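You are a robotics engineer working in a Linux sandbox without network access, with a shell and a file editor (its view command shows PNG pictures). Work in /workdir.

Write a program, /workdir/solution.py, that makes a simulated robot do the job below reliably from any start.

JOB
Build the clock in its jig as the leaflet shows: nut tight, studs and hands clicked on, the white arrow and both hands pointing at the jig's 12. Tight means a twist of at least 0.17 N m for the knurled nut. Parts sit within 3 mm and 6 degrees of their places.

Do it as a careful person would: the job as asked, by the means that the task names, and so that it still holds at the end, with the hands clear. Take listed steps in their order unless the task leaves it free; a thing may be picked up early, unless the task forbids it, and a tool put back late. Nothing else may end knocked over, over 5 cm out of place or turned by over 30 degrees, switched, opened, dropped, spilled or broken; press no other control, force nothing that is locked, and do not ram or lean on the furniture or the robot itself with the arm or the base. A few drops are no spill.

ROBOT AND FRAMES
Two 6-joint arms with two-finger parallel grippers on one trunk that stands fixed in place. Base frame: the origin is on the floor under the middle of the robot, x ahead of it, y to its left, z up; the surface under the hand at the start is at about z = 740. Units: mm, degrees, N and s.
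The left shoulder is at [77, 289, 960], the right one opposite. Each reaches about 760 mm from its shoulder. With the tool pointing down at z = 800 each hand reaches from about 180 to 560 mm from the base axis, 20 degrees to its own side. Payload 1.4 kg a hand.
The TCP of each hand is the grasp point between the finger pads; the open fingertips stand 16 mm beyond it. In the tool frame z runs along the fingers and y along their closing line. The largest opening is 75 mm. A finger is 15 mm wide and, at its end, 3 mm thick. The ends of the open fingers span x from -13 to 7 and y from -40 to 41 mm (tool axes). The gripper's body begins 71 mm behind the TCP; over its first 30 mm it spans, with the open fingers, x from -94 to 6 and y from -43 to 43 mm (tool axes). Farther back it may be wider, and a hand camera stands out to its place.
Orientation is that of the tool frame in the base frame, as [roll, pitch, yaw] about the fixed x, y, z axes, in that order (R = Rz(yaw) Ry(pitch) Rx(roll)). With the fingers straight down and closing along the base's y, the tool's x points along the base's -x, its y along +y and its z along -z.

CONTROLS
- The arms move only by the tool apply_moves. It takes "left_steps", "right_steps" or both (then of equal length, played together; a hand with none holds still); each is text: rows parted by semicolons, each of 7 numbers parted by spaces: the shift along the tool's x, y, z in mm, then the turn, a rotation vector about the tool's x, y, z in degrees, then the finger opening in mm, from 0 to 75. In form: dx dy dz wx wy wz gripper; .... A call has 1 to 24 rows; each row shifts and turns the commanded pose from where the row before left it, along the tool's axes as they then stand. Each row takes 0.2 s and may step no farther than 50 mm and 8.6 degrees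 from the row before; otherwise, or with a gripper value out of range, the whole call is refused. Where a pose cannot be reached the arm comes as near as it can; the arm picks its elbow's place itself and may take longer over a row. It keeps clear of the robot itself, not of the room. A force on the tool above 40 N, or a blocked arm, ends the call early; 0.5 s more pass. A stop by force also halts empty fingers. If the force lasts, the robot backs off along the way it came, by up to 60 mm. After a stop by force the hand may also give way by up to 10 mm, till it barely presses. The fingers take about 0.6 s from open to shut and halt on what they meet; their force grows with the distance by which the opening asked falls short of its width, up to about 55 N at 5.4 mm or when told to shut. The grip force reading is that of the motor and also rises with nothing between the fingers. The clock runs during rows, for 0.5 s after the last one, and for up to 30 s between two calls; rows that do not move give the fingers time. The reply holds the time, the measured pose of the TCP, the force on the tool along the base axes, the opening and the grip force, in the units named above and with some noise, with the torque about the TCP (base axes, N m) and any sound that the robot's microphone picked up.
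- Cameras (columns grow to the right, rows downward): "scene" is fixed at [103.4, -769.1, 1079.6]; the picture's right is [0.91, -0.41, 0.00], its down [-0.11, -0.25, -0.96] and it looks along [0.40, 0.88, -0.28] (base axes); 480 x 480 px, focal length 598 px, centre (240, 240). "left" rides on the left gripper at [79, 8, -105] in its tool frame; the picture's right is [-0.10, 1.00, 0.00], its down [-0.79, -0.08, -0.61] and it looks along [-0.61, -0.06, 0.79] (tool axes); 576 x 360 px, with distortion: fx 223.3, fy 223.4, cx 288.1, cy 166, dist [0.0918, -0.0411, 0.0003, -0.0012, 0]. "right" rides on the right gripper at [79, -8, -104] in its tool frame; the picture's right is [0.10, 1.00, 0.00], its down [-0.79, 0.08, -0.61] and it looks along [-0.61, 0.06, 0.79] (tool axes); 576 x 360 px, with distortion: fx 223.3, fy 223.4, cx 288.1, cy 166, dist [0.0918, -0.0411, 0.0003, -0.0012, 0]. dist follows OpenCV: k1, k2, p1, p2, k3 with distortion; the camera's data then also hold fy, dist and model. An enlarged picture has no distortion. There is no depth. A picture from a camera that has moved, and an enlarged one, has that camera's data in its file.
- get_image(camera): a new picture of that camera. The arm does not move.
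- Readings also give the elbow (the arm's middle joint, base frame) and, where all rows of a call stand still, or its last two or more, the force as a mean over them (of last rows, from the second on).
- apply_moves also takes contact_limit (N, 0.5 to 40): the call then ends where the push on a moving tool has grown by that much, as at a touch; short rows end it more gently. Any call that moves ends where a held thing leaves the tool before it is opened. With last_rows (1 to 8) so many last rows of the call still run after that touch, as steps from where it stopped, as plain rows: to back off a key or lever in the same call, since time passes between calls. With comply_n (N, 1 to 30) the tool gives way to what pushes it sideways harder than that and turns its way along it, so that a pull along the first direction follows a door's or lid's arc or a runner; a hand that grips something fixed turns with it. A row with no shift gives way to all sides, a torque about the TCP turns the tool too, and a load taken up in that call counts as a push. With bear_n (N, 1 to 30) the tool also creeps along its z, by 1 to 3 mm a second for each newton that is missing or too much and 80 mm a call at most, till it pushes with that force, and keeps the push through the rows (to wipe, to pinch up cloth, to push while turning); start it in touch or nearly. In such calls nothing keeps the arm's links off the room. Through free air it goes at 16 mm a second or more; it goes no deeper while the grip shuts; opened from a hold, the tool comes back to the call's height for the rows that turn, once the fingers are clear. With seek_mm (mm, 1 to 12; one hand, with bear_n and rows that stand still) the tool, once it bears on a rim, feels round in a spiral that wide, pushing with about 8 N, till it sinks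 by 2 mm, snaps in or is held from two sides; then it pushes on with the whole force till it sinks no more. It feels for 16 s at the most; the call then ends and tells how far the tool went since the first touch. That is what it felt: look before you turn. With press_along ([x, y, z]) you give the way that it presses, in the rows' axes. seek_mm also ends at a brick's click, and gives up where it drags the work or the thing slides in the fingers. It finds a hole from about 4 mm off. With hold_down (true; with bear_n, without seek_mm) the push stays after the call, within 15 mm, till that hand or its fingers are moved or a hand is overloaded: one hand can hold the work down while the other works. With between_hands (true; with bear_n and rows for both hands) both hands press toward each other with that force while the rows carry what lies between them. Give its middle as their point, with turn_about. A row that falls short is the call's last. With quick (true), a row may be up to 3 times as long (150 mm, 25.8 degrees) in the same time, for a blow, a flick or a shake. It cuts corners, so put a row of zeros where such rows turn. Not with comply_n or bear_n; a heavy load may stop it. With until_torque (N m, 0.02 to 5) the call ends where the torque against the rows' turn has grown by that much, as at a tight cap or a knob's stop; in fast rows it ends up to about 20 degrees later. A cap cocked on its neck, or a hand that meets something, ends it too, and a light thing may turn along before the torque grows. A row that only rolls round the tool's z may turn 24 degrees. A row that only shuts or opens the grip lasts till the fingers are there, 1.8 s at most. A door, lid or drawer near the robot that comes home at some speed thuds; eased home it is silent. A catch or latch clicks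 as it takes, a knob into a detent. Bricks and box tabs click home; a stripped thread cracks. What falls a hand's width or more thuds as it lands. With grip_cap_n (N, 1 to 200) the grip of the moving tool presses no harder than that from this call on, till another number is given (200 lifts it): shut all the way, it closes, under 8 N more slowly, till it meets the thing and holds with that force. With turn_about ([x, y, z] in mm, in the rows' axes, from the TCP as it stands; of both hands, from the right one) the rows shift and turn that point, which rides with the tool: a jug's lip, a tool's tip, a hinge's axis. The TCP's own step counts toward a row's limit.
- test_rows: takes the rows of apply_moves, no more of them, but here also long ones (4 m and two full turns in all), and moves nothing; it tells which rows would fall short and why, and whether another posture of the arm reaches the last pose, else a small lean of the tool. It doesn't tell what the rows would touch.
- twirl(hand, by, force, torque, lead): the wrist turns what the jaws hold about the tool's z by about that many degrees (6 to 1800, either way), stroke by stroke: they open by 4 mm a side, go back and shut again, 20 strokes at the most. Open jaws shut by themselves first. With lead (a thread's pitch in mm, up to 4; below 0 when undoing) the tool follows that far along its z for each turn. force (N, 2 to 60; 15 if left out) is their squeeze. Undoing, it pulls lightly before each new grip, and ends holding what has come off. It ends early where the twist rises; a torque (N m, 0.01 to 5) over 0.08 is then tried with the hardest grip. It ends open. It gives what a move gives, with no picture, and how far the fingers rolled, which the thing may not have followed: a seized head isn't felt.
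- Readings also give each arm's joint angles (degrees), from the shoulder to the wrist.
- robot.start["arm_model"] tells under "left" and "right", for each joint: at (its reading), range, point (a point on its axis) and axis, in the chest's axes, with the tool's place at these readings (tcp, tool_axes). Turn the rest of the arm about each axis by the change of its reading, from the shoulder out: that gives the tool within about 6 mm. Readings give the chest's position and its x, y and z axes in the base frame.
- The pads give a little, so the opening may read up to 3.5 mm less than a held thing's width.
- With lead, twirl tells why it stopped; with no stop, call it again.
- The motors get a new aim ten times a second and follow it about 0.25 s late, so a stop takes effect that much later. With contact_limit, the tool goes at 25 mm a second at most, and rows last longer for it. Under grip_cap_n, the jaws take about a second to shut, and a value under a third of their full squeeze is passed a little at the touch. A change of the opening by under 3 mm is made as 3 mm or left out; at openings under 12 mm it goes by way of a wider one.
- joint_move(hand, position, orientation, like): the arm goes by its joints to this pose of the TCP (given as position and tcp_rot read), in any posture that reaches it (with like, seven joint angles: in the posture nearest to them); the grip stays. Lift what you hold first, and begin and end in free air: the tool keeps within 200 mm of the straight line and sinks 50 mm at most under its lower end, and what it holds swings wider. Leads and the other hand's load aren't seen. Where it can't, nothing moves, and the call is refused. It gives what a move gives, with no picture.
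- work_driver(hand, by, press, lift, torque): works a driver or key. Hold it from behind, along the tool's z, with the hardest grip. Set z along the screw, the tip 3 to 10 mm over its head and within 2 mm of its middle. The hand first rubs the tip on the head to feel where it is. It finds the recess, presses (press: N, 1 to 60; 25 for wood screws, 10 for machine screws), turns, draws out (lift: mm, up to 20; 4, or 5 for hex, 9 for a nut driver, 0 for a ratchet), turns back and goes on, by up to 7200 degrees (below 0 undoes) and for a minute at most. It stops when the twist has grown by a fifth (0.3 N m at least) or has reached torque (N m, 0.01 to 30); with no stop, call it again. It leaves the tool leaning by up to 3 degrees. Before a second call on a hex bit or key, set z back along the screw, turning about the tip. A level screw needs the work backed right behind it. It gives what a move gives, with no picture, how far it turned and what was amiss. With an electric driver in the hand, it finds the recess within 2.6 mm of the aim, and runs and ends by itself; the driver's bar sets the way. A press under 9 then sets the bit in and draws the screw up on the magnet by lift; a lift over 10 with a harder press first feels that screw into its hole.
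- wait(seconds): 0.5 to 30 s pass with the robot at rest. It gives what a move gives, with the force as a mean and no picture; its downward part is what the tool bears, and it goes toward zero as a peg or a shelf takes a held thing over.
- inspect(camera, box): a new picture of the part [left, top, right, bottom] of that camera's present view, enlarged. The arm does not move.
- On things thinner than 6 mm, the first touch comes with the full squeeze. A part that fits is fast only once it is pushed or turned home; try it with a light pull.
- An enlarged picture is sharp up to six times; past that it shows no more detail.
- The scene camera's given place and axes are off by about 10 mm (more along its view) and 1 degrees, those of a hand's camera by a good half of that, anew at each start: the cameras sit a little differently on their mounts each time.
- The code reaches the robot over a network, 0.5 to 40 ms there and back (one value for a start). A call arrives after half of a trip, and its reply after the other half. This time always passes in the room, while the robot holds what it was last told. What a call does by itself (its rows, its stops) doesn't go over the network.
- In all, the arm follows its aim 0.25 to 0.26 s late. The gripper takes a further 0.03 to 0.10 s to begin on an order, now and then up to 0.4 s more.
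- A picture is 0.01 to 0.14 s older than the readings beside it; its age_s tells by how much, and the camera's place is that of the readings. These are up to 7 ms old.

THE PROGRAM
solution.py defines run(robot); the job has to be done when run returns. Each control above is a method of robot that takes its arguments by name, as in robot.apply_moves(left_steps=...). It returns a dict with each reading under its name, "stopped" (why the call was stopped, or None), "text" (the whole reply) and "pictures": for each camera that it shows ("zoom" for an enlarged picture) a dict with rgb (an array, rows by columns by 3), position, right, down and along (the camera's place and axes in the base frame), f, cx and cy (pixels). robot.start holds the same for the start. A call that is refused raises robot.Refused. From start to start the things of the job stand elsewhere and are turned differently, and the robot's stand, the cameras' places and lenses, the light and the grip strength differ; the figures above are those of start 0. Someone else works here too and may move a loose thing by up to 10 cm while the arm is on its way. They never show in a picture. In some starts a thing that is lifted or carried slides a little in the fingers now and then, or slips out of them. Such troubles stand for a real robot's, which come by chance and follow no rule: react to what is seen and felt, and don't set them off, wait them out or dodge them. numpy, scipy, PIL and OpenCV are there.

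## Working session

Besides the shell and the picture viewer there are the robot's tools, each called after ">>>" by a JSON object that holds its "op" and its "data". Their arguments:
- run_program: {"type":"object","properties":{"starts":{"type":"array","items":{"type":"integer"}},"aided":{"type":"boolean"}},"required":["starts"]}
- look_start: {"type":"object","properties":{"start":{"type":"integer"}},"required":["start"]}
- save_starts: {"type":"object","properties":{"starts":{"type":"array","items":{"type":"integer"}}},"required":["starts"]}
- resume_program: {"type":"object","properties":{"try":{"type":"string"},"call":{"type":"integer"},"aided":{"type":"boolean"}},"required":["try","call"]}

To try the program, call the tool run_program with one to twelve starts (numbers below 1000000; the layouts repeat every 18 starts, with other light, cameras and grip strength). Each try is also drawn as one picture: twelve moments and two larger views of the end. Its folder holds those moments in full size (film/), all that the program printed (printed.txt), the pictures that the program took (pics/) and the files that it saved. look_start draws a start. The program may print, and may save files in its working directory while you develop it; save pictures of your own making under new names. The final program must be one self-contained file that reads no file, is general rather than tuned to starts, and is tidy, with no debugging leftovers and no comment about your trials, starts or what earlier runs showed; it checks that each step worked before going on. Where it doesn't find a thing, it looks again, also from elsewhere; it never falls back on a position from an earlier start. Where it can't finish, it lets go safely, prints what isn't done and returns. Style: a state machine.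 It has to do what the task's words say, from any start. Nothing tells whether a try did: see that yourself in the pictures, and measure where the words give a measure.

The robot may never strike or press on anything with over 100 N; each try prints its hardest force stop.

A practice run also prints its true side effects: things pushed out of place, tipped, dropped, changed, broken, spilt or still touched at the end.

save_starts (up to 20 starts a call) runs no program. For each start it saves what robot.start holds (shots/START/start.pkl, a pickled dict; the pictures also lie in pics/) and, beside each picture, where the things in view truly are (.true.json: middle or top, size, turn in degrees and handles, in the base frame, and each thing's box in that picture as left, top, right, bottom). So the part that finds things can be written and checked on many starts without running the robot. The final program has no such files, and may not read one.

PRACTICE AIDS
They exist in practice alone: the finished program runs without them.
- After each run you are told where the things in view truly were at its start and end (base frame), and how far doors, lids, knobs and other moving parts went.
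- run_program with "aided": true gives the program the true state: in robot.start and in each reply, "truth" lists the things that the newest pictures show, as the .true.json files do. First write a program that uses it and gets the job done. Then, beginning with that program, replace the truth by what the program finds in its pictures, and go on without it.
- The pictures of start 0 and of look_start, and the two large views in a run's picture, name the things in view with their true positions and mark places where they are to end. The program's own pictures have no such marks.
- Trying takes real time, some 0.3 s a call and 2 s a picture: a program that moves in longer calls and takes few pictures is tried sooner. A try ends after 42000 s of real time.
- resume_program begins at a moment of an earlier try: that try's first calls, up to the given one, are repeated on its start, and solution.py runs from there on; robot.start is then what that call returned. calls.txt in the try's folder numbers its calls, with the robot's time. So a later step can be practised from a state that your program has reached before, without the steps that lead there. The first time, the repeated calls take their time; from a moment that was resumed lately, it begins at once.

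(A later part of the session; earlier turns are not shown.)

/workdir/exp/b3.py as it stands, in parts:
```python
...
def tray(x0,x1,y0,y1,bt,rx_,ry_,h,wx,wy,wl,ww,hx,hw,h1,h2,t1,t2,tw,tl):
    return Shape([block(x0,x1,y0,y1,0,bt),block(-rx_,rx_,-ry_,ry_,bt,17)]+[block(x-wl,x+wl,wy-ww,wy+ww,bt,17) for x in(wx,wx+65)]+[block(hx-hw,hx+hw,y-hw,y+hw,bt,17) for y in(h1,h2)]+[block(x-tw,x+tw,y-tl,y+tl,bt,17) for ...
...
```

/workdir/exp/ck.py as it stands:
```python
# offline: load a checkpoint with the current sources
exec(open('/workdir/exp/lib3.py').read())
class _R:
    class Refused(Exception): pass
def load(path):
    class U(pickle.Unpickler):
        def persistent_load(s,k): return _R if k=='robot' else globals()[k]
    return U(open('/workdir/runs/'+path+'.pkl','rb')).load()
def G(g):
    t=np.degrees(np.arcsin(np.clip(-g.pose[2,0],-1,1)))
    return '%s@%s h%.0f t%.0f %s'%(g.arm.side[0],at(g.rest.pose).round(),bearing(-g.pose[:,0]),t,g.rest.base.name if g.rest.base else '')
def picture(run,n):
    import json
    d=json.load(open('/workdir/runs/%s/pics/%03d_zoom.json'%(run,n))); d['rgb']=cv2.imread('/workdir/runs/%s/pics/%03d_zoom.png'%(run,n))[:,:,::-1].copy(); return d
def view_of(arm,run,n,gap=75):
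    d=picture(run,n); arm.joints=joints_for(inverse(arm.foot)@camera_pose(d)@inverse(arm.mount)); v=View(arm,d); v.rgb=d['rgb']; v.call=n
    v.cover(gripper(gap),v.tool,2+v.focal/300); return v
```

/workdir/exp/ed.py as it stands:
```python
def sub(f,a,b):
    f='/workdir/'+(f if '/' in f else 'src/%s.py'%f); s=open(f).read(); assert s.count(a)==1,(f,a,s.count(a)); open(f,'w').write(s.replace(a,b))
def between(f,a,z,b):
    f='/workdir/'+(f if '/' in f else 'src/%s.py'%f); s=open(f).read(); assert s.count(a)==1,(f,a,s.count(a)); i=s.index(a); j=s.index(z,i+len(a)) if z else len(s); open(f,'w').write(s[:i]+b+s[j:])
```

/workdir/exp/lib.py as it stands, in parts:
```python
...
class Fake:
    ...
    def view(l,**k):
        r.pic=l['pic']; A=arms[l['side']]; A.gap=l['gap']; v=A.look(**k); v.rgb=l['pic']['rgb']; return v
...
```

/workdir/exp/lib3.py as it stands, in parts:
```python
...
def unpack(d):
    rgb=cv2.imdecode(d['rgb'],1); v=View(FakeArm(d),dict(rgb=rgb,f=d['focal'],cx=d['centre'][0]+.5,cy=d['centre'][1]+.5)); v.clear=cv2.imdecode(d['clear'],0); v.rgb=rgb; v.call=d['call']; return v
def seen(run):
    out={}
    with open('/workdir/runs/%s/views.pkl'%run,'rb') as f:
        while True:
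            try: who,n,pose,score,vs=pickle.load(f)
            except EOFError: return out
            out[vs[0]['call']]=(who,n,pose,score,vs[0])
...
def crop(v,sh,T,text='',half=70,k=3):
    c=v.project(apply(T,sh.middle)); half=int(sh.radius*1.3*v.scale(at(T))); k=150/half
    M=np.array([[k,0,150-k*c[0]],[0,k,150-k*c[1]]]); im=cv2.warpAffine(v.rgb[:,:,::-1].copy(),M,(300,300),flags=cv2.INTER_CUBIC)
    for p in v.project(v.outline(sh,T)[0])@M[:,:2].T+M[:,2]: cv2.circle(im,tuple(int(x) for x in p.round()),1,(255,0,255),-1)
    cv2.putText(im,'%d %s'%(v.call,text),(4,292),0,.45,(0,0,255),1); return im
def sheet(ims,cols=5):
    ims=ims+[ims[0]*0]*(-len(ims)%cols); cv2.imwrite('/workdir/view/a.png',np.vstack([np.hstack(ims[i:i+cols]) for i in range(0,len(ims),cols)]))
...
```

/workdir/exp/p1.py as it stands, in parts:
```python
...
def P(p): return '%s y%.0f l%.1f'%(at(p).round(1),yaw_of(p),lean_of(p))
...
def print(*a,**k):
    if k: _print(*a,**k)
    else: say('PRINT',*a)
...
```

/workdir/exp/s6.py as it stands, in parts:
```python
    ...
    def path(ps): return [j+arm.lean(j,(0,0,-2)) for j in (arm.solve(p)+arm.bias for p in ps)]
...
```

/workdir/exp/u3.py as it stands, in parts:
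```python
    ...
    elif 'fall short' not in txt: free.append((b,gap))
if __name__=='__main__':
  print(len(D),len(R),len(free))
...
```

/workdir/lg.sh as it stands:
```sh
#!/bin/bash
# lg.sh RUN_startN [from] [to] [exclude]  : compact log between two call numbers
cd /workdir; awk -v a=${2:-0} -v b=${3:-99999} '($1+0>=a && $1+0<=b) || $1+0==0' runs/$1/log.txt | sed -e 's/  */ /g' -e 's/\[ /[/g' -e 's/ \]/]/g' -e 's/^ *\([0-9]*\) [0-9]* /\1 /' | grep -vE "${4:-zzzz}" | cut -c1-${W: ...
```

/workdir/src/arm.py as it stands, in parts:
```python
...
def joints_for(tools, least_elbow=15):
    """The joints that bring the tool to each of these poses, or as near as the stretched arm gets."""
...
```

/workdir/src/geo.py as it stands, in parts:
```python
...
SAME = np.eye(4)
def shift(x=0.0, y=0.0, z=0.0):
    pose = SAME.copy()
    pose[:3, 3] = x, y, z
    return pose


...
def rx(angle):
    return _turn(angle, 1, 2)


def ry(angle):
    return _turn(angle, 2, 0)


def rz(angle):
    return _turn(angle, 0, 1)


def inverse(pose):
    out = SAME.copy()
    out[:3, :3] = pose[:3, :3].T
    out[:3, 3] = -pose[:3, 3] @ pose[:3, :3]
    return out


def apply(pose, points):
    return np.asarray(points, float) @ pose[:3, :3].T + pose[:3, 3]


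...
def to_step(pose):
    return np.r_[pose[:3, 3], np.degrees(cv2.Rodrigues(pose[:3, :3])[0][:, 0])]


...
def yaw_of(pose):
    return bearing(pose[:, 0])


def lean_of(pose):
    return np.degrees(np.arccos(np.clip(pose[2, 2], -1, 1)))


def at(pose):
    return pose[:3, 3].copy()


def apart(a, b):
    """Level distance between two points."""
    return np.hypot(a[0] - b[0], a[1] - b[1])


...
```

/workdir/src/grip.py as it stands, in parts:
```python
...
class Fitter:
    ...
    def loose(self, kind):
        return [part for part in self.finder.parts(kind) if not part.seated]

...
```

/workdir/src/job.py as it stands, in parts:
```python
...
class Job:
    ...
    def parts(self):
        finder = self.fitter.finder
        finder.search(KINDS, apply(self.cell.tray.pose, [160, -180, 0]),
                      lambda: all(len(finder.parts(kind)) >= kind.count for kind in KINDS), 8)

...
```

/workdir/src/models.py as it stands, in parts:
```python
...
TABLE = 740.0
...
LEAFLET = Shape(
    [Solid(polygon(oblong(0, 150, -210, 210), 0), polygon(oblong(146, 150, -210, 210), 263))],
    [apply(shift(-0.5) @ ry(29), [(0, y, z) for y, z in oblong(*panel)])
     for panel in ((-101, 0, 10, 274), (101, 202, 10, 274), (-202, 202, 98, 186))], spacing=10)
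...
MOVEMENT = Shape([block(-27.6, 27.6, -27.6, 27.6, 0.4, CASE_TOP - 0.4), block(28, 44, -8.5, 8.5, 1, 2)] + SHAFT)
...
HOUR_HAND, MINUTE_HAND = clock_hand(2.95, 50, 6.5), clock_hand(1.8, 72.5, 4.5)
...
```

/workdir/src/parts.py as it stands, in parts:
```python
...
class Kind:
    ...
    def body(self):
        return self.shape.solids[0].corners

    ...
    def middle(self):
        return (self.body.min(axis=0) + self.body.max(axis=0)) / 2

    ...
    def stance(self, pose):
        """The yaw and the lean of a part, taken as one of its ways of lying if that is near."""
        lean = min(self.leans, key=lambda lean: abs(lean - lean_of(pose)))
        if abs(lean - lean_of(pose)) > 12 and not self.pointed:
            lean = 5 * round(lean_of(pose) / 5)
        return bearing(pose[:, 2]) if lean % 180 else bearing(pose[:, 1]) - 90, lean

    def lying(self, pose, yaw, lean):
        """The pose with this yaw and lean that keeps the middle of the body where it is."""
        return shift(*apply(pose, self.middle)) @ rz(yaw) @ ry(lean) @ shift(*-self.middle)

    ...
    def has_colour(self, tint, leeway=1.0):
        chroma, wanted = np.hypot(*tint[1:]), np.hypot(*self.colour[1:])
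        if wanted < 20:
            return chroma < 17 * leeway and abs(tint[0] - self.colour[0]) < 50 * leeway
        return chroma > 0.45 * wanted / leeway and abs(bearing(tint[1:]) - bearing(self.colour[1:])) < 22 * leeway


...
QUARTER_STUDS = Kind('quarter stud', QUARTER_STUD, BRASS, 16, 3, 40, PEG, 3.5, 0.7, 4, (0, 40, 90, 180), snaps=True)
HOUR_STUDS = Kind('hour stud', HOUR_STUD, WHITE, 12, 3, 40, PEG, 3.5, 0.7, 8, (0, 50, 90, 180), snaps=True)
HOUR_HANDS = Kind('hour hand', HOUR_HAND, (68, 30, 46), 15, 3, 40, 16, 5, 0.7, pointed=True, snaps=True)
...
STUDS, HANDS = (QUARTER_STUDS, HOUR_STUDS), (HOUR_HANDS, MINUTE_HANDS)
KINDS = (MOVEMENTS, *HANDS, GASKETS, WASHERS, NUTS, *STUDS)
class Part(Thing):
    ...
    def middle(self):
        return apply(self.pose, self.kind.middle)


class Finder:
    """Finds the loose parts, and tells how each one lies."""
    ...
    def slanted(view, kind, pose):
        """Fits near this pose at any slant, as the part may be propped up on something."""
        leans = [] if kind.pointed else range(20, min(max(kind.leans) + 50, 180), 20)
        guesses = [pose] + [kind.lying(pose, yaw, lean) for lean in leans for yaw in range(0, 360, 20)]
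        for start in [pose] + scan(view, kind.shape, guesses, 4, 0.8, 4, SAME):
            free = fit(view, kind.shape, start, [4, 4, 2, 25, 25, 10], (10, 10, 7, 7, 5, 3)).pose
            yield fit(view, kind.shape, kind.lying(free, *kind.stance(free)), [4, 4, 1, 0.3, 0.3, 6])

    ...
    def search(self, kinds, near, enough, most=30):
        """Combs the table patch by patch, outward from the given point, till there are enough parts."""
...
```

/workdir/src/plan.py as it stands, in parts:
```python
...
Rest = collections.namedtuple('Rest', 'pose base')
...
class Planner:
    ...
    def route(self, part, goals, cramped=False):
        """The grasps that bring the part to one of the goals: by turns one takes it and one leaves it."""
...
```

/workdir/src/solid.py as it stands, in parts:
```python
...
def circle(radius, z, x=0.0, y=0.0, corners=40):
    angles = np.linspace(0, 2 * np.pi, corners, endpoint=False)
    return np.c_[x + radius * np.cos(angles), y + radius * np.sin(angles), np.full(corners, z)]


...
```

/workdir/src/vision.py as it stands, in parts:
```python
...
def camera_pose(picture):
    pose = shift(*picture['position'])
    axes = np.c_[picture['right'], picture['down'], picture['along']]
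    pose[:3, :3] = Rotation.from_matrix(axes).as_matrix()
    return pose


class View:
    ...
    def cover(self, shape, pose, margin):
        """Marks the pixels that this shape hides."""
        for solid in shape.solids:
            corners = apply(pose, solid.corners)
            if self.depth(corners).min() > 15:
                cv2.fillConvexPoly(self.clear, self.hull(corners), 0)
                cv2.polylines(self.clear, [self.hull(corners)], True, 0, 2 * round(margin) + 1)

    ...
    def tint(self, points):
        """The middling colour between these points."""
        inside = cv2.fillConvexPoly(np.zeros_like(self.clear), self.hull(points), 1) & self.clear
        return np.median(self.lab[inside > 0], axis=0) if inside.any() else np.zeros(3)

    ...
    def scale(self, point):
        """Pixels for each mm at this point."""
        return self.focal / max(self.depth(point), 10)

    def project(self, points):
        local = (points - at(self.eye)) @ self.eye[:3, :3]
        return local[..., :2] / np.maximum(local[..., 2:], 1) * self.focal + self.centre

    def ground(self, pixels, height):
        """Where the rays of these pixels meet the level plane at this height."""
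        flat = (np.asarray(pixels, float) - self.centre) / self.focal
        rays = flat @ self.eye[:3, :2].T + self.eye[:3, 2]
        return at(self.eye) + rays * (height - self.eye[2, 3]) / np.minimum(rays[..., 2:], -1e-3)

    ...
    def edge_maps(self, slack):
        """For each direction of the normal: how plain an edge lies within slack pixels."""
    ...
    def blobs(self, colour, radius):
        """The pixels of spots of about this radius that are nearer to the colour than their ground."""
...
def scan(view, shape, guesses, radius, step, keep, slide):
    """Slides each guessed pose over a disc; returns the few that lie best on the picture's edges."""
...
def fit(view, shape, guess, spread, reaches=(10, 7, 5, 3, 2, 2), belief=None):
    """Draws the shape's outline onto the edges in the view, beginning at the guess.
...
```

```bash
cd /workdir && cat > /tmp/e1.py <<'E'
exec(open('/workdir/exp/ed.py').read())
between('parts','''        leans = [] if kind.pointed else range(20''','''    @staticmethod
    def credible''','''        if kind.pointed:
            guesses = [pose @ rz(yaw) @ ry(pitch) @ rx(roll)
                       for yaw in (-6, 0, 6) for pitch in (-10, 0, 10) for roll in range(-45, 46, 15)]
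        else:
            guesses = [pose] + [kind.lying(pose, yaw, lean)
                                for lean in range(20, min(max(kind.leans) + 50, 180), 20) for yaw in range(0, 360, 20)]
        for start in [pose] + scan(view, kind.shape, guesses, 4, 0.8, 4, SAME):
            free = fit(view, kind.shape, start, [4, 4, 2, 25, 25, 10], (10, 10, 7, 7, 5, 3)).pose
            if not kind.pointed or lean_of(free) < 8:
                free = kind.lying(free, *kind.stance(free))
            yield fit(view, kind.shape, free, [4, 4, 1, 0.3, 0.3, 6])

''')
E
python3 /tmp/e1.py; cat > exp/y3.py <<'E'
exec(open('/workdir/exp/ck.py').read())
S=seen('065_start42'); ims=[]
job=load('065_start42/ck_1256'); cell=job.cell
for c in (1287,1293,1296):
    who,n,pose,score,d=S[c]; v=unpack(d); t=time.time()
    m=max(Finder.slanted(v,HOUR_HANDS,pose),key=HOUR_HANDS.merit)
    print(c,round(score,2),round(m.score,2),round(m.weakest,2),P(m.pose),to_step(m.pose)[3:],time.time()-t); ims.append(crop(v,HOUR_HAND,m.pose))
    part=job.fitter.loose(HOUR_HANDS)[0]; part.pose=m.pose
    base=cell.face; place = rz(yaw_of(cell.jig.pose) - yaw_of(base.pose)) @ shift(z=19)
    print([G(g) for g in job.fitter.planner.route(part,[Rest(base.pose@place,base)])])
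sheet(ims,3)
E
python3 exp/y3.py
```

```text
1287 0.23 0.77 0.65 [ 478.9 -153.7  755.5] y-0 l36.2 [-36.13  -2.27  -1.03] 0.13029146194458008
['r@[ 479. -154.  756.] h6 t10 ', 'r@[359. 120. 740.] h-0 t10 ', 'l@[359. 120. 740.] h-0 t10 ', 'l@[534. 144. 801.] h-2 t10 face']
1293 0.46 0.77 0.73 [ 475.5 -153.5  755.7] y2 l48.7 [-48.75   0.48   2.63] 0.12036275863647461
['r@[ 476. -154.  756.] h93 t-29 ', 'r@[362. 131. 740.] h60 t20 ', 'l@[362. 131. 740.] h-30 t10 ', 'l@[534. 144. 801.] h-2 t10 face']
1296 0.48 0.81 0.71 [ 475.2 -151.1  756.2] y2 l47.1 [-47.1    1.35   2.77] 0.11807656288146973
['r@[ 475. -151.  756.] h93 t-27 ', 'r@[362. 131. 740.] h60 t20 ', 'l@[362. 131. 740.] h-30 t10 ', 'l@[534. 144. 801.] h-2 t10 face']
```

View /workdir/view/a.png

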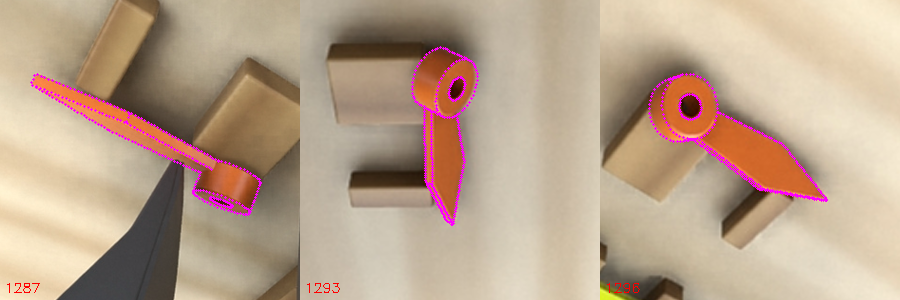

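```bash
cd /workdir; cat > exp/y4.py <<'E'
exec(open('/workdir/exp/ck.py').read())
import re
for d in sorted(glob.glob('/workdir/runs/06[45]_start*')):
    L=open(d+'/log.txt').read()
    m=re.search(r'(\d+) +\d+ +== checkpoint STATE MOVEMENT',L); m0=re.search(r'(\d+) +\d+ +== checkpoint STATE PARTS',L)
    if not m: continue
    job=load(d.split('/')[-1]+'/ck_'+m.group(1)); f=job.fitter.finder
    print(d.split('/')[-1],m0.group(1),m.group(1),[len(f.parts(k))-k.count for k in KINDS],' '.join('%.2f'%p.score for p in f.parts(HOUR_STUDS)))
E
python3 exp/y4.py; ls runs/065_start46 | head -30 | tr '\n' ' '; cat exp/x2.py
```

```text
064_start36 91 287 [0, 0, 0, 0, 0, 0, 0, 0] 0.67 0.73 0.76 0.81 0.82 0.82 0.75 0.74
064_start39 92 274 [0, 0, 0, 0, 0, 0, 0, 0] 0.61 0.63 0.74 0.62 0.79 0.74 0.64 0.72
064_start40 91 253 [0, 0, 0, 0, 0, 0, 0, 0] 0.66 0.66 0.77 0.68 0.76 0.73 0.69 0.71
064_start41 88 321 [0, 0, 0, 0, 0, 0, 0, -2] 0.72 0.63 0.77 0.68 0.77 0.72
064_start42 90 239 [0, 0, 0, 0, 0, 0, 1, 0] 0.66 0.77 0.72 0.77 0.75 0.66 0.79 0.79
064_start44 91 265 [0, 0, 0, 0, 0, 0, 0, -1] 0.61 0.72 0.74 0.73 0.71 0.75 0.67
064_start52 90 367 [0, 0, 0, 0, 0, 0, 0, -1] 0.66 0.74 0.72 0.79 0.68 0.77 0.72
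065_start40 91 231 [0, 0, 0, 0, 0, 0, 0, 0] 0.65 0.64 0.75 0.70 0.76 0.76 0.68 0.67
065_start41 88 315 [0, 0, 0, 0, 0, 0, 0, -2] 0.76 0.58 0.77 0.67 0.76 0.73
065_start42 90 246 [0, 0, 0, 0, 0, 0, 0, 0] 0.66 0.77 0.78 0.76 0.72 0.75 0.79 0.64
065_start43 90 264 [0, 0, 0, 0, 0, 0, -1, 0] 0.71 0.72 0.51 0.65 0.72 0.69 0.71 0.66
065_start45 88 212 [0, 0, 0, 0, 0, 0, 0, 0] 0.70 0.64 0.58 0.64 0.71 0.72 0.70 0.64
065_start46 90 318 [0, 0, 0, 0, 0, 0, -2, -2] 0.74 0.69 0.79 0.70 0.72 0.64
065_start47 91 243 [0, 0, 0, 0, 0, 0, 0, -1] 0.75 0.80 0.68 0.66 0.73 0.70 0.59
065_start48 91 268 [0, 0, 0, 0, 0, 0, 0, 0] 0.74 0.67 0.68 0.73 0.69 0.80 0.72 0.72
065_start49 167 346 [0, 0, 0, 0, 0, 0, 0, 0] 0.75 0.64 0.73 0.75 0.63 0.73 0.78 0.76
065_start51 92 300 [0, 0, 0, 0, 0, 0, 1, 0] 0.71 0.73 0.79 0.69 0.75 0.76 0.72 0.74
065_start52 90 358 [0, 0, 0, 0, 0, 0, 0, -1] 0.62 0.74 0.73 0.74 0.69 0.78 0.73
065_start53 90 208 [0, 0, 0, 0, 0, 0, 0, 0] 0.73 0.66 0.74 0.78 0.75 0.61 0.69 0.50
calls.txt ck_0.pkl ck_1036.pkl ck_1069.pkl ck_1105.pkl ck_1136.pkl ck_1231.pkl ck_1293.pkl ck_1362.pkl ck_1486.pkl ck_1636.pkl ck_1810.pkl ck_1950.pkl ck_2158.pkl ck_318.pkl ck_375.pkl ck_427.pkl ck_472.pkl ck_533.pkl ck_604.pkl ck_659.pkl ck_728.pkl ck_829.pkl ck_877.pkl ck_90.pkl ck_911.pkl ck_966.pkl film film.png log.txt exec(open('/workdir/exp/ck.py').read())
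for n in sys.argv[2:]:
  j=load(sys.argv[1]+'/ck_'+n); print(n,[ (p.name[0],*p.middle().round().astype(int).tolist()) for p in j.cell.things if isinstance(p,Part) and not p.seated and p.kind in STUDS])
```

```bash
cd /workdir && ls runs/065_start46 | grep -v ck_ | tr '\n' ' '; cat > exp/y5.py <<'E'
exec(open('/workdir/exp/ck.py').read())
import re
for r in '065_start41 064_start44 065_start52 065_start43 065_start46 065_start47'.split():
    d='/workdir/runs/'+r; L=open(d+'/log.txt').read()
    m=re.search(r'(\d+) +\d+ +== checkpoint STATE MOVEMENT',L)
    job=load(r+'/ck_'+m.group(1)); f=job.fitter.finder; c=job.cell
    known=[p.middle() for k in STUDS for p in f.parts(k)]
    print(r,'tray',P(c.tray.pose),'jig',P(c.jig.pose),'stand',P(c.stand.pose))
    for n in sorted(int(x.split('_')[-1][:-4]) for x in glob.glob(d+'/ck_*')):
        if n>int(m.group(1)):
            j=load(r+'/ck_%d'%n)
            for p in j.fitter.loose(HOUR_STUDS)+j.fitter.loose(QUARTER_STUDS):
                if min(apart(p.middle(),k) for k in known)>12: known.append(p.middle()); print('  ',n,p.name,p.middle().round(),'l%.0f'%lean_of(p.pose),'%.2f'%p.score,'tray-rel',apply(inverse(c.tray.pose),p.middle()).round())
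E
python3 exp/y5.py
```

```text
calls.txt film film.png log.txt o pics printed.txt solution.py views.pkl 065_start41 tray [454.1 -88.6 740. ] y0 l0.0 jig [598.9 190.8 740. ] y0 l0.0 stand [534.  518.4 740. ] y10 l0.0
   1445 hour stud [437.  70. 746.] l90 0.58 tray-rel [-17. 159.   6.]
064_start44 tray [325.6 -21.6 740. ] y-1 l0.0 jig [432.3 254.4 740. ] y82 l0.0 stand [431.7 559.8 740. ] y-7 l0.0
   1061 hour stud [440.   6. 755.] l90 0.57 tray-rel [114.  30.  15.]
065_start52 tray [ 372.9 -185.1  740. ] y0 l0.0 jig [478.6  70.7 740. ] y-90 l0.0 stand [453.  421.4 740. ] y11 l0.0
   1108 hour stud [ 517. -155.  755.] l90 0.60 tray-rel [144.  29.  15.]
065_start43 tray [408.3 -84.5 740. ] y0 l0.0 jig [552.4 193.7 740. ] y-0 l0.0 stand [534.7 536.2 740. ] y7 l0.0
   1660 hour stud [ 451. -104.  762.] l0 0.73 tray-rel [ 43. -20.  22.]
065_start46 tray [405.8 -86.3 740. ] y0 l0.0 jig [566.4 192.  740. ] y98 l0.0 stand [501.1 536.4 740. ] y4 l0.0
065_start47 tray [ 265. -150.  740.] y2 l0.0 jig [398.6 146.7 740. ] y1 l0.0 stand [351.1 512.8 740. ] y-27 l0.0
```

>>> {"op": "save_starts", "data": {"starts": [41,44,52,43,46,47]}}

```text
shots/41: start.pkl, pics/000_scene.true.json, pics/000_right.true.json, pics/000_left.true.json
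shots/44: start.pkl, pics/000_scene.true.json, pics/000_right.true.json, pics/000_left.true.json
shots/52: start.pkl, pics/000_scene.true.json, pics/000_right.true.json, pics/000_left.true.json
shots/43: start.pkl, pics/000_scene.true.json, pics/000_right.true.json, pics/000_left.true.json
shots/46: start.pkl, pics/000_scene.true.json, pics/000_right.true.json, pics/000_left.true.json
shots/47: start.pkl, pics/000_scene.true.json, pics/000_right.true.json, pics/000_left.true.json
```

```bash
cd /workdir && python3 -c "
import json;d=json.load(open('shots/46/pics/000_scene.true.json'));print(type(d), str(d)[:400])"; cat > exp/y6.py <<'E'
exec(open('/workdir/exp/ck.py').read())
import re,json
def truth(s):
    out={}
    for f in glob.glob('/workdir/shots/%s/pics/*.true.json'%s):
        d=json.load(open(f)); d=d if isinstance(d,list) else d.get('things',d)
        for t in d: out[t['name']+str(np.round(t.get('middle',t.get('top'))))]=t
    return list(out.values())
for r in sys.argv[1:]:
    d='/workdir/runs/'+r; L=open(d+'/log.txt').read()
    m=re.search(r'(\d+) +\d+ +== checkpoint STATE MOVEMENT',L)
    job=load(r+'/ck_'+m.group(1)); f=job.fitter.finder; c=job.cell
    known=[p.middle() for k in STUDS for p in f.parts(k)]
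    for t in truth(r.split('start')[1]):
        p=np.array(t.get('middle',t.get('top')))
        if 'stud' in t['name'] and min(apart(p,k) for k in known)>19: print(r,t['name'],p,apply(inverse(c.tray.pose),p).round())
E
python3 exp/y6.py 065_start41 064_start44 065_start52 065_start43 065_start46 065_start47
```

```text
<class 'dict'> {'time_s': 0.0, 'things': [{'name': 'clock jig', 'centre': [573.0, 199.0, 764.0], 'size': [200.0, 240.0, 48.0], 'yaw': 8.0, 'tilt': 0, 'foot_top_z': [740.0, 788.0], 'box': [206, 222, 354, 294]}, {'name': 'clock movement', 'centre': [656.0, -8.0, 775.0], 'size': [56.0, 72.0, 56.0], 'yaw': 23.0, 'tilt': 11, 'foot_top_z': [740.0, 810.0], 'box': [351, 265, 399, 304]}, {'name': 'rubber gasket', 'centreAttributeError: 'NoneType' object has no attribute 'rint'

The above exception was the direct cause of the following exception:

Traceback (most recent call last):
  File "/workdir/exp/y6.py", line 14, in <module>
    for t in truth(r.split('start')[1]):
             ~~~~~^^^^^^^^^^^^^^^^^^^^^
  File "/workdir/exp/y6.py", line 7, in truth
    for t in d: out[t['name']+str(np.round(t.get('middle',t.get('top'))))]=t
                                  ~~~~~~~~^^^^^^^^^^^^^^^^^^^^^^^^^^^^^^
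TypeError: loop of ufunc does not support argument 0 of type NoneType which has no callable rint method
```

```bash
cd /workdir && sed -i "s/t.get('middle',t.get('top'))/t['centre']/g" exp/y6.py && python3 exp/y6.py 065_start41 064_start44 065_start52 065_start43 065_start46 065_start47; cat src/dev.py | head -60
```

```text
065_start41 hour stud [446. 109. 746.] [ -8. 198.   6.]
065_start41 hour stud [482.  52. 746.] [ 28. 141.   6.]
064_start44 hour stud [368. -47. 759.] [ 43. -24.  19.]
065_start52 hour stud [ 409. -254.  759.] [ 36. -69.  19.]
065_start43 hour stud [ 459. -110.  759.] [ 51. -25.  19.]
065_start43 quarter stud [459. -66. 759.] [51. 19. 19.]
065_start46 quarter stud [ 371. -154.  759.] [-35. -68.  19.]
065_start46 hour stud [412.  67. 746.] [  6. 153.   6.]
065_start46 quarter stud [ 415. -110.  759.] [  9. -24.  19.]
065_start46 hour stud [419.   7. 755.] [13. 93. 15.]
065_start47 hour stud [ 318. -220.  759.] [ 51. -72.  19.]


# ================================================================ DEV HARNESS (not part of the final program)
import os, pickle, sys, time, traceback
cv2.setNumThreads(1)
try:
    import ctypes, glob as _g
    for _l in _g.glob(os.path.dirname(np.__file__)+'/../numpy.libs/libscipy_openblas*'): ctypes.CDLL(_l).scipy_openblas_set_num_threads64_(1)
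except Exception as e: print(e)
np.set_printoptions(precision=2, suppress=True, linewidth=200)
class Dev:
    calls=0; t=0; pics=0; f=None; robot=None; t0=time.time(); overlays=True
def say(*a):
    if Dev.f is None: Dev.f=open('log.txt','w',buffering=1)
    print('%4d %5.0f'%(Dev.calls,Dev.t),*[('%.2f'%x if isinstance(x,(float,np.floating)) else x) for x in a],file=Dev.f)
class Spy:
    def __init__(s,robot): s.r=robot; s.start=robot.start; s.Refused=robot.Refused; Dev.robot=s
    def __getattr__(s,name):
        def call(**k):
            Dev.calls+=1; r=getattr(s.r,name)(**k); Dev.t=r.get('t',Dev.t); Dev.last=r
            if name not in('inspect','get_image'):
                extra=[l for l in r['text'].split('\n') if l.strip() and not l.startswith(('left_','right_','t:','chest')) and 'joints allow a turn' not in l and not l.startswith('stops so far')]
                if extra: say('   >>',name,' | '.join(extra)[:400])
            return r
        return call
def _names(): return {id(v):k for k,v in globals().items() if isinstance(v,Shape) or type(v).__name__=='Kind'}
def save(obj,tag=''):
    N=_names(); 
    class P(pickle.Pickler):
        def persistent_id(s,o):
            if o is Dev.robot: return 'robot'
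            if isinstance(o,type) and globals().get(o.__name__) is o and o.__module__==Spy.__module__: return o.__name__
            return N.get(id(o))
    with open('ck_%d.pkl'%Dev.calls,'wb') as f: P(f).dump(obj)
    say('== checkpoint',tag,'real %.0f cpu %.0f'%(time.time()-Dev.t0,time.process_time()))
def restore(path):
    if not path.endswith('.pkl'):
        import glob
        st=Dev.robot.start; best=[]
        for lg in glob.glob(path+'*/log.txt'):
            for l in open(lg):
                if '== checkpoint' in l and abs(float(l.split()[1])-st['t'])<12:
                    f=os.path.dirname(lg)+'/ck_%s.pkl'%l.split()[0]; c=restore(f).cell
                    best.append((sum(np.linalg.norm(at(a.as_read(a.joints))-st[a.side+'_position']) for a in c.arms),f))
        path=min(best)[1]; say('resuming',min(best))
    class U(pickle.Unpickler):
        def persistent_load(s,k): return Dev.robot if k=='robot' else globals()[k]
    if 'ck_' in path: Dev.calls=int(path.split('_')[-1][:-4])
    return U(open(path,'rb')).load()
_vinit=View.__init__
def _vi(s,arm,picture): _vinit(s,arm,picture); s.rgb=picture['rgb']; s.call=Dev.calls
View.__init__=_vi
def overlay(v,items,text='',name=''):
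    im=v.rgb[:,:,::-1].copy(); im[cv2.Canny(v.clear*255,1,2)>0]=(0,160,0)
    for (sh,T),col in zip(items,itertools.cycle([(255,0,255),(0,0,255),(0,255,0)])):
        im[v.index(v.project(v.outline(sh,T)[0]))]=col
    cv2.putText(im,'%d %s'%(v.call,text),(4,350),0,.55,(0,0,255),1); os.makedirs('o',exist_ok=True)
    cv2.imwrite('o/%04d%s.jpg'%(v.call,name),im,[cv2.IMWRITE_JPEG_QUALITY,93,cv2.IMWRITE_JPEG_SAMPLING_FACTOR,cv2.IMWRITE_JPEG_SAMPLING_FACTOR_444])
_fit,_best=fit,best_of; _of={}
def fit(view,shape,*a,**k):
```

```bash
cd /workdir && cat exp/w3.py | head -20; python3 exp/x2.py 065_start46 318;  python3 exp/x2.py 065_start52 358; python3 - <<'E'
import json
for s in (46,52):
    d=json.load(open('/workdir/shots/%d/pics/000_scene.true.json'%s))
    print([(t['name'][0],*map(int,t['centre']),t['tilt']) for t in d['things'] if 'stud' in t['name']])
E
./lg.sh 065_start46 90 318 | cut -c1-100; sed -n '90,320p' runs/065_start46/calls.txt | grep -n joint_move | awk -F: '{print $2}' | awk '{printf "%s ",$1}'
```

```text
exec(open('/workdir/exp/lib3.py').read())
ims=[]
for a in sys.argv[2:]:
    run,c=a.split(':'); S=seen(run); who,n,pose,score,d=S[int(c)]; v=unpack(d); ims.append(draw(v,[(globals()[n],pose)],'%s %.2f'%(run,score)))
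sheet(ims,int(sys.argv[1]))
318 [('h', 450, -151, 762), ('h', 483, -118, 756), ('q', 477, -75, 759), ('h', 405, -63, 762), ('h', 334, -100, 755), ('q', 345, 74, 750), ('h', 405, -152, 762), ('h', 306, -64, 746)]
358 [('h', 440, -88, 755), ('q', 270, -229, 750), ('q', 371, -206, 762), ('h', 372, -250, 762), ('h', 416, -206, 762), ('q', 312, -38, 750), ('q', 416, -163, 762), ('h', 372, -163, 762), ('h', 285, -117, 746), ('h', 272, -169, 746), ('h', 320, 117, 745)]
[('q', 355, 72, 748, 0), ('h', 415, -66, 759, 0), ('h', 495, -121, 755, 92), ('q', 371, -154, 759, 0), ('h', 412, 67, 746, 92), ('h', 318, -64, 746, 92), ('q', 415, -110, 759, 0), ('h', 459, -154, 759, 0), ('h', 419, 7, 755, 92), ('q', 486, -78, 757, 0)]
[('q', 306, -41, 748, 0), ('h', 365, -166, 759, 0), ('h', 409, -210, 759, 0), ('q', 264, -233, 748, 0), ('h', 434, -91, 755, 92), ('h', 278, -122, 746, 92), ('q', 365, -210, 759, 0), ('h', 409, -254, 759, 0), ('h', 316, 116, 746, 92), ('q', 409, -166, 759, 0)]
0 == checkpoint STATE SURVEY real 0 cpu 1
90 see sight JIG 0.67/0.89 [567.7 192.4 738.7] yaw 97.7 lean 0.1
90 == checkpoint STATE PARTS real 92 cpu 9
97 recognise hour hand True 0.75/0.59/1.00 [509.2 -161.6 756.3] y0 l0.0
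98 recognise minute hand True 0.83/0.64/0.91 [511.4 -213.6 749.5] y-0 l0.1
99 recognise minute hand True 0.84/0.78/1.00 [508.7 -215.1 757.2] y0 l0.1
126 recognise hour stud True 0.74/0.69/1.00 [449.7 -151. 757.] y-100 l0.0
127 recognise hour stud True 0.69/0.62/1.00 [488. -117.9 755.6] y0 l90.1
163 recognise movement True 0.80/0.76/1.00 [644.3 -10.8 746.9] y112 l12.9
164 recognise movement True 0.59/0.51/0.87 [642.9 -11.4 743.6] y112 l5.3
188 recognise nut True 0.65/0.50/1.00 [593.8 -106.4 749.3] y0 l0.1
190 recognise quarter stud True 0.76/0.67/1.00 [476.6 -74.8 754.1] y1 l0.1
211 recognise gasket True 0.81/0.74/1.00 [442.4 -207.5 756.9] y1 l0.1
214 recognise washer True 0.73/0.65/1.00 [377.8 -207.6 756.9] y-0 l0.0
230 recognise hour stud True 0.79/0.71/0.95 [404.9 -62.9 757.] y-0 l0.0
231 recognise hour stud True 0.70/0.61/1.00 [332.2 -95.6 755.4] y110 l90.0
258 recognise quarter stud True 0.83/0.78/1.00 [344.9 74.3 745.1] y0 l0.0
274 recognise hour stud True 0.72/0.59/1.00 [405.5 -152.4 757.] y-0 l0.0
282 recognise hour stud True 0.64/0.52/1.00 [309.1 -60.4 746.] y51 l90.0
318 == checkpoint STATE MOVEMENT real 392 cpu 65
318 == checkpoint install movement real 392 cpu 65
318 plan movement [644.3 -10.8 746.9] y-247 l0 l@[644. -11. 747.] h-21 t43 > l@[414. 203. 740.] h-20
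92 134 161 209 240 256 285 287 308 320 
```

```bash
cd /workdir && cat > exp/y7.py <<'E'
exec(open('/workdir/exp/ck.py').read())
import re,json
def combs(r):
    d='/workdir/runs/'+r; L=open(d+'/log.txt').read()
    a,b=[int(re.search(r'(\d+) +\d+ +== checkpoint STATE '+s,L).group(1)) for s in ('PARTS','MOVEMENT')]
    job=load(r+'/ck_%d'%b); c=job.cell
    calls=[l.split() for l in open(d+'/calls.txt') if l.split() and l.split()[0].isdigit()]
    n=0; out=[]
    for prev,cl in zip([0]+calls,calls):
        if cl[3]=='inspect':
            n+=1
            if a<int(cl[0])<=b and prev[3]=='joint_move':
                p=picture(r,n); arm=c.left if np.linalg.norm(np.subtract(p['position'],at(c.left.foot)))<np.linalg.norm(np.subtract(p['position'],at(c.right.foot))) else c.right
                arm=min(c.arms,key=lambda A: abs(joints_for(inverse(A.foot)@camera_pose(p)@inverse(A.mount))[0]+0)+0) if 0 else arm
                v=view_of(arm,r,n); v.cover(LEAFLET,c.leaflet.pose,8); out.append(v)
    return job,out
def truth(r):
    return [(t['name'],np.array(t['centre'])) for t in json.load(open('/workdir/shots/%s/pics/000_scene.true.json'%r.split('start')[1]))['things']]
if __name__=='__main__' and 'y7' in sys.argv[0]:
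    r=sys.argv[1]; job,vs=combs(r); ims=[]
    for v in vs:
        im=v.rgb[:,:,::-1].copy(); pt=v.ground(v.size/2,TABLE)
        for kind,col in ((HOUR_STUDS,(255,0,0)),(QUARTER_STUDS,(0,0,255))):
            size=np.ptp(kind.body[:,0])/2
            for i,p in enumerate(v.blobs(kind.colour,(size+2)*v.scale(pt))[:16]): cv2.putText(im,str(i),(int(p[0])+6,int(p[1])-6+12*(col[2]>0)),0,.35,col,1); cv2.circle(im,(int(p[0]),int(p[1])),1,col,-1)
        cv2.putText(im,'%d %s'%(v.call,pt.round()),(4,350),0,.5,(0,0,255),1); ims.append(cv2.resize(im,(576,360)))
    sheet([ims[int(i)] for i in sys.argv[2:]] or ims,2)
E
python3 exp/y7.py 065_start46
```

```text
Traceback (most recent call last):
  File "/workdir/exp/y7.py", line 20, in <module>
    r=sys.argv[1]; job,vs=combs(r); ims=[]
                          ~~~~~^^^
  File "/workdir/exp/y7.py", line 13, in combs
    p=picture(r,n); arm=c.left if np.linalg.norm(np.subtract(p['position'],at(c.left.foot)))<np.linalg.norm(np.subtract(p['position'],at(c.right.foot))) else c.right
  File "<string>", line 14, in picture
FileNotFoundError: [Errno 2] No such file or directory: '/workdir/runs/065_start46/pics/032_zoom.json'
```

```bash
cd /workdir && ls runs/065_start46/pics | tr '\n' ' ' | cut -c1-600; ls runs/065_start46/pics | wc -l; ls runs/06[345]_start*/pics -d | while read d; do echo -n "$d $(ls $d | wc -l); "; done; df -h /workdir | tail -1; head -30 exp/lib2.py
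```

```text
000_left.json 000_left.png 000_right.json 000_right.png 000_scene.json 000_scene.png 008_zoom.json 008_zoom.png 012_zoom.json 012_zoom.png 013_zoom.json 013_zoom.png 017_zoom.json 017_zoom.png 020_zoom.json 020_zoom.png 021_zoom.json 021_zoom.png 025_zoom.json 025_zoom.png 026_zoom.json 026_zoom.png 030_zoom.json 030_zoom.png 034_zoom.json 034_zoom.png 037_zoom.json 037_zoom.png 041_zoom.json 041_zoom.png 042_zoom.json 042_zoom.png 046_zoom.json 046_zoom.png 050_zoom.json 050_zoom.png 053_zoom.json 053_zoom.png 057_zoom.json 057_zoom.png 062_zoom.json 062_zoom.png 063_zoom.json 063_zoom.png 06
2288
runs/063_start0/pics 518; runs/063_start1/pics 1202; runs/063_start16/pics 498; runs/063_start2/pics 1068; runs/064_start36/pics 1074; runs/064_start39/pics 1084; runs/064_start40/pics 1298; runs/064_start41/pics 670; runs/064_start42/pics 1938; runs/064_start43/pics 150; runs/064_start44/pics 974; runs/064_start52/pics 2392; runs/065_start40/pics 990; runs/065_start41/pics 1322; runs/065_start42/pics 2006; runs/065_start43/pics 1518; runs/065_start45/pics 994; runs/065_start46/pics 2288; runs/065_start47/pics 1602; runs/065_start48/pics 1092; runs/065_start49/pics 1198; runs/065_start51/pics 1030; runs/065_start52/pics 1596; runs/065_start53/pics 946; /dev/vda        252G   19G   63G  23% /
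exec(open('/workdir/exp/lib.py').read())
class Pan:
    """all pictures of one vantage merged; look() emulates Arm.look"""
    def __init__(s,ds):
        s.d=ds[0]; s.F=ds[2]['focal']; k=s.F/ds[0]['focal']; s.c=(ds[0]['centre']+.5)*k-.5; size=(round(576*k),round(360*k))
        s.im=np.zeros((size[1],size[0],3),np.uint8); s.fine=np.zeros(size[::-1],np.uint8)
        for i,d in enumerate(ds):
            k=s.F/d['focal']; M=np.c_[k*np.eye(2),s.c-k*d['centre']]; im=cv2.imdecode(d['rgb'],1)
            o=np.floor(M[:,2]).astype(int).clip(0); M[:,2]-=o; sub=s.im[o[1]:o[1]+int(362*k),o[0]:o[0]+int(578*k)]; sz=sub.shape[1::-1]
            m=cv2.warpAffine(np.pad(np.ones(np.array(im.shape[:2])-4,np.uint8),2),M,sz,flags=0)>0
            new=cv2.warpAffine(im,M,sz,flags=cv2.INTER_CUBIC)[m]; sub[m]=np.clip(new*(sub[m].mean()/new.mean() if i else 1),0,255)
            if i>1: s.fine[o[1]:o[1]+sz[1],o[0]:o[0]+sz[0]][m]=1
        s.joints=s.d['joints']; s.side=s.d['side']; s.gap=75; s.clear=cv2.erode(cv2.imdecode(s.d['clear'],0),np.ones((13,13)))
    def camera(s): return s.d['eye']
    def pose(s): return s.d['tool']
    def sharp(s,p):
        l=apply(inverse(s.camera()),p); u=(l[:2]/l[2]*s.F+s.c).astype(int)
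        return 50<u[0]<s.im.shape[1]-50 and 50<u[1]<s.im.shape[0]-50 and s.fine[u[1]-45:u[1]+45,u[0]-45:u[0]+45].mean()>.99 and s.clear[u[1]*358//s.im.shape[0],u[0]*576//s.im.shape[1]]>0
    def look(s,p,width,masked=True):
        l=apply(inverse(s.camera()),p); f=float(np.clip(360*l[2]/width,223,s.F)); k=s.F/f; w,h=round(576*k),round(360*k); w=min(w,s.im.shape[1]); h=min(h,s.im.shape[0])
        o=np.clip(l[:2]/l[2]*s.F+s.c-[w/2,h/2],0,np.array(s.im.shape[1::-1])-[w,h]).astype(int)
        rgb=cv2.resize(s.im[o[1]:o[1]+h,o[0]:o[0]+w],(576,360),interpolation=cv2.INTER_AREA); c=(s.c+.5-o)/k
        v=View(s,dict(rgb=rgb,f=f,cx=c[0],cy=c[1])); v.rgb=rgb; v.cover(gripper(75),v.tool,2+f/300); return v
def data(s):
    places,T,out=pickle.load(open(f'/workdir/runs/039_start{s}/data.pkl','rb')); g=lambda n:np.array([t for t in T if n in t['name']][0]['centre'][:2])
    A=np.array([g('jig'),g('face'),g('washer'),g('gasket')])@[1,1j]; B=np.array([apply(places['jig'],[10,0,0]),at(places['face']),apply(places['tray'],[-27,-122,0]),apply(places['tray'],[38,-122,0])])[:,:2]@[1,1j]
    r=((B-B.mean())*np.conj(A-A.mean())).sum(); r/=abs(r); U=[]
    for t in T:
        z=(np.array(t['centre'][:2])@[1,1j]-A.mean())*r+B.mean(); t['p']=np.array([z.real,z.imag,t['centre'][2]])
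        if not any(np.linalg.norm(u['p']-t['p'])<4 for u in U): U.append(t)
```

```bash
cd /workdir && sed -i 's/            n+=1/            n=int(cl[0])/' exp/y7.py && python3 exp/y7.py 065_start46 2 3 4 5
```

```text
Traceback (most recent call last):
  File "/workdir/exp/y7.py", line 20, in <module>
    r=sys.argv[1]; job,vs=combs(r); ims=[]
                          ~~~~~^^^
  File "/workdir/exp/y7.py", line 13, in combs
    p=picture(r,n); arm=c.left if np.linalg.norm(np.subtract(p['position'],at(c.left.foot)))<np.linalg.norm(np.subtract(p['position'],at(c.right.foot))) else c.right
  File "<string>", line 14, in picture
FileNotFoundError: [Errno 2] No such file or directory: '/workdir/runs/065_start46/pics/241_zoom.json'
```

```bash
cd /workdir && ls runs/065_start46/pics | grep -E "^2[2-6][0-9]_.*png" | tr '\n' ' '; sed -n '239,243p' runs/065_start46/calls.txt
```

```text
220_zoom.png 221_zoom.png 222_zoom.png 223_zoom.png 224_zoom.png 225_zoom.png 226_zoom.png 227_zoom.png 228_zoom.png 229_zoom.png 230_zoom.png 233_zoom.png 234_zoom.png 235_zoom.png 236_zoom.png 237_zoom.png 238_zoom.png 239_zoom.png 240_zoom.png 242_zoom.png 243_zoom.png 244_zoom.png 245_zoom.png 246_zoom.png 247_zoom.png 248_zoom.png 249_zoom.png 250_zoom.png 251_zoom.png 252_zoom.png 253_zoom.png 254_zoom.png 255_zoom.png 256_zoom.png 257_zoom.png 258_zoom.png 259_zoom.png 260_zoom.png 261_zoom.png 262_zoom.png 266_zoom.png 267_zoom.png 268_zoom.png 269_zoom.png 239 188.4 s apply_moves
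240 189.2 s joint_move
241 189.2 s inspect
242 189.3 s inspect
243 189.7 s inspect
```

```bash
cd /workdir && sed -i "s/            n=int(cl\[0\])/            n=next(names)/; s/    n=0; out=\[\]/    names=iter(sorted(int(x.split('\/')[-1][:-9]) for x in glob.glob(d+'\/pics\/*_zoom.png'))); out=[]/" exp/y7.py && python3 exp/y7.py 065_start46 2 3 4 5
```

```text
(no output)
```

View /workdir/view/a.png

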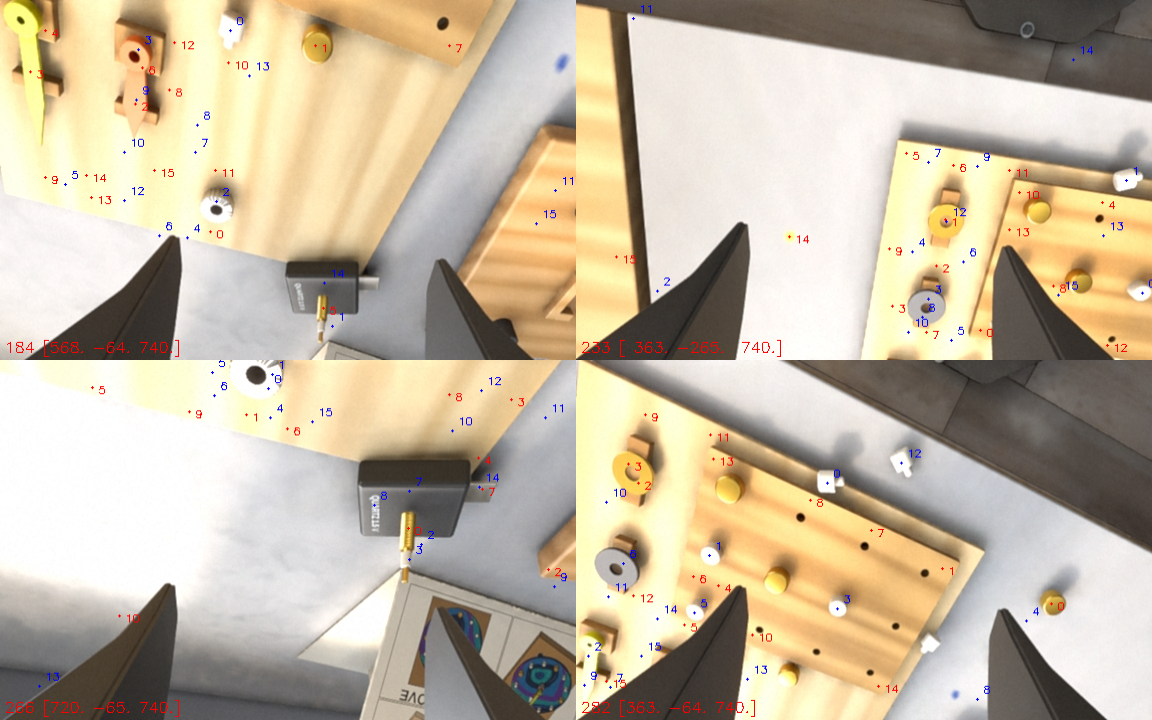

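```bash
cd /workdir && cat > exp/y8.py <<'E'
exec(open('/workdir/exp/y7.py').read())
data=[]
for r in '065_start41 064_start44 065_start52 065_start43 065_start46 065_start47 065_start40 065_start42 065_start45 065_start48 065_start51 065_start53 064_start36 064_start39'.split():
    job,vs=combs(r); f=job.fitter.finder
    K=[(p.kind,p.middle(),False) for k in STUDS for p in f.parts(k)]
    if os.path.exists('/workdir/shots/'+r.split('start')[1]):
        T=[(QUARTER_STUDS if 'quarter' in n else HOUR_STUDS,p) for n,p in truth(r) if 'stud' in n]
        off=np.median([min((k[1]-p for k in K),key=lambda d:np.hypot(*d[:2])) for _,p in T],0)
        K+=[(k,p+off,True) for k,p in T if min(apart(p+off,q[1]) for q in K)>12]
    data.append((r,job,vs,K))
def rounds(view,radius):
    shrink=min(1,8/radius)
    maps=view.edge_maps(SL*radius); H,W=maps.shape[1:]
    rows=[]
    for i in range(16):
        a=np.pi*i/8; M=np.float32([[1,0,-radius*np.cos(a)],[0,1,-radius*np.sin(a)]])
        rows.append(cv2.warpAffine(maps[i%8].astype(np.float32),M,(W,H),flags=0))
    sc=np.mean(rows,0); w=2*round(radius)+1
    peaks=(sc>=cv2.dilate(sc,np.ones((w,w))))&(sc>TH)&(view.clear>0)
    o=np.argsort(-sc[peaks]); return np.argwhere(peaks)[o,::-1],sc[peaks][o]
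for SL,GROW,TH in ((.15,0,.4),(.2,.5,.45),(.25,1,.5),(.15,1,.4)):
    tot=collections.Counter(); miss=[]; hs=[];fs=[]
    for r,job,vs,K in data:
        best=[0]*len(K); others=[p.middle() for p in job.cell.things if isinstance(p,Part)]
        for v in vs:
            pt=v.ground(v.size/2,TABLE+15)
            for kind in STUDS:
                size=np.ptp(kind.body[:,0])/2
                px,sc=rounds(v,(size+GROW)*v.scale(pt))
                for p,s in zip(px[:12],sc):
                    spot=v.ground(p,TABLE+18)
                    if not kind.has_colour(v.tint(spot+circle(.7*size,0)),1.15): continue
                    d=[np.linalg.norm(v.project(k[1])-p)/v.scale(k[1]) for k in K]; i=int(np.argmin(d))
                    if d[i]<8:
                        if K[i][0] is kind: best[i]=max(best[i],s)
                    else: fs.append(s)
        hs+=best; miss+=[round(float(b),2) for b,k in zip(best,K) if k[2]]
    hs,fs=np.array(hs),np.array(fs)
    print(SL,GROW,[(t,round((hs>t).mean(),2),round((fs>t).sum()/len(data))) for t in (.45,.5,.55,.6,.65,.7)],miss)
E
python3 exp/y8.py | sed 's/np.float64//g'
```

```text
0.15 0 [(0.45, (0.95), 16), (0.5, (0.95), 12), (0.55, (0.87), 8), (0.6, (0.8), 5), (0.65, (0.72), 3), (0.7, (0.62), 3)] [0.0, 0.54, 0.0, 0.0, 0.0, 0.73, 0.81, 0.45, 0.76, 0.56, 0.0]
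0.2 0.5 [(0.45, (0.96), 21), (0.5, (0.96), 16), (0.55, (0.96), 12), (0.6, (0.93), 8), (0.65, (0.88), 6), (0.7, (0.79), 4)] [0.0, 0.0, 0.0, 0.0, 0.0, 0.74, 0.83, 0.59, 0.79, 0.68, 0.0]
0.25 1 [(0.45, (0.95), 14), (0.5, (0.95), 14), (0.55, (0.94), 11), (0.6, (0.94), 9), (0.65, (0.92), 6), (0.7, (0.85), 4)] [0.0, 0.0, 0.0, 0.0, 0.0, 0.67, 0.8, 0.0, 0.76, 0.69, 0.0]
0.15 1 [(0.45, (0.95), 14), (0.5, (0.95), 11), (0.55, (0.94), 8), (0.6, (0.91), 6), (0.65, (0.82), 5), (0.7, (0.69), 4)] [0.0, 0.0, 0.0, 0.0, 0.0, 0.61, 0.76, 0.0, 0.71, 0.61, 0.0]
```

```bash
cd /workdir && sed '/^def rounds/,$d' exp/y8.py > exp/y9.py && cat >> exp/y9.py <<'E'
ims=[]
for r,job,vs,K in data:
    for k,p,m in K:
        if m and '46' not in r and k is HOUR_STUDS:
            n=0
            for v in vs:
                c=v.project(p)
                if (c>-5).all() and (c<v.size+5).all():
                    s=2.2/v.scale(p)*1.6; M=np.array([[s,0,100-s*c[0]],[0,s,100-s*c[1]]]); im=cv2.warpAffine(v.rgb[:,:,::-1].copy(),M,(200,200)); cv2.putText(im,'%s %d'%(r[-2:],v.call),(4,195),0,.5,(0,0,255),1); ims.append(im); n+=1
            print(r,p.round(),n,[tuple(v.ground(v.size/2,TABLE)[:2].round().tolist()) for v in vs] if not n else '')
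sheet(ims,5)
E
python3 exp/y9.py
```

```text
065_start41 [435. 109. 748.] 2 
065_start41 [471.  52. 748.] 2 
064_start44 [368. -44. 761.] 2 
065_start52 [ 415. -250.  761.] 2 
065_start43 [ 451. -106.  762.] 2 
065_start47 [ 309. -215.  761.] 2 
```

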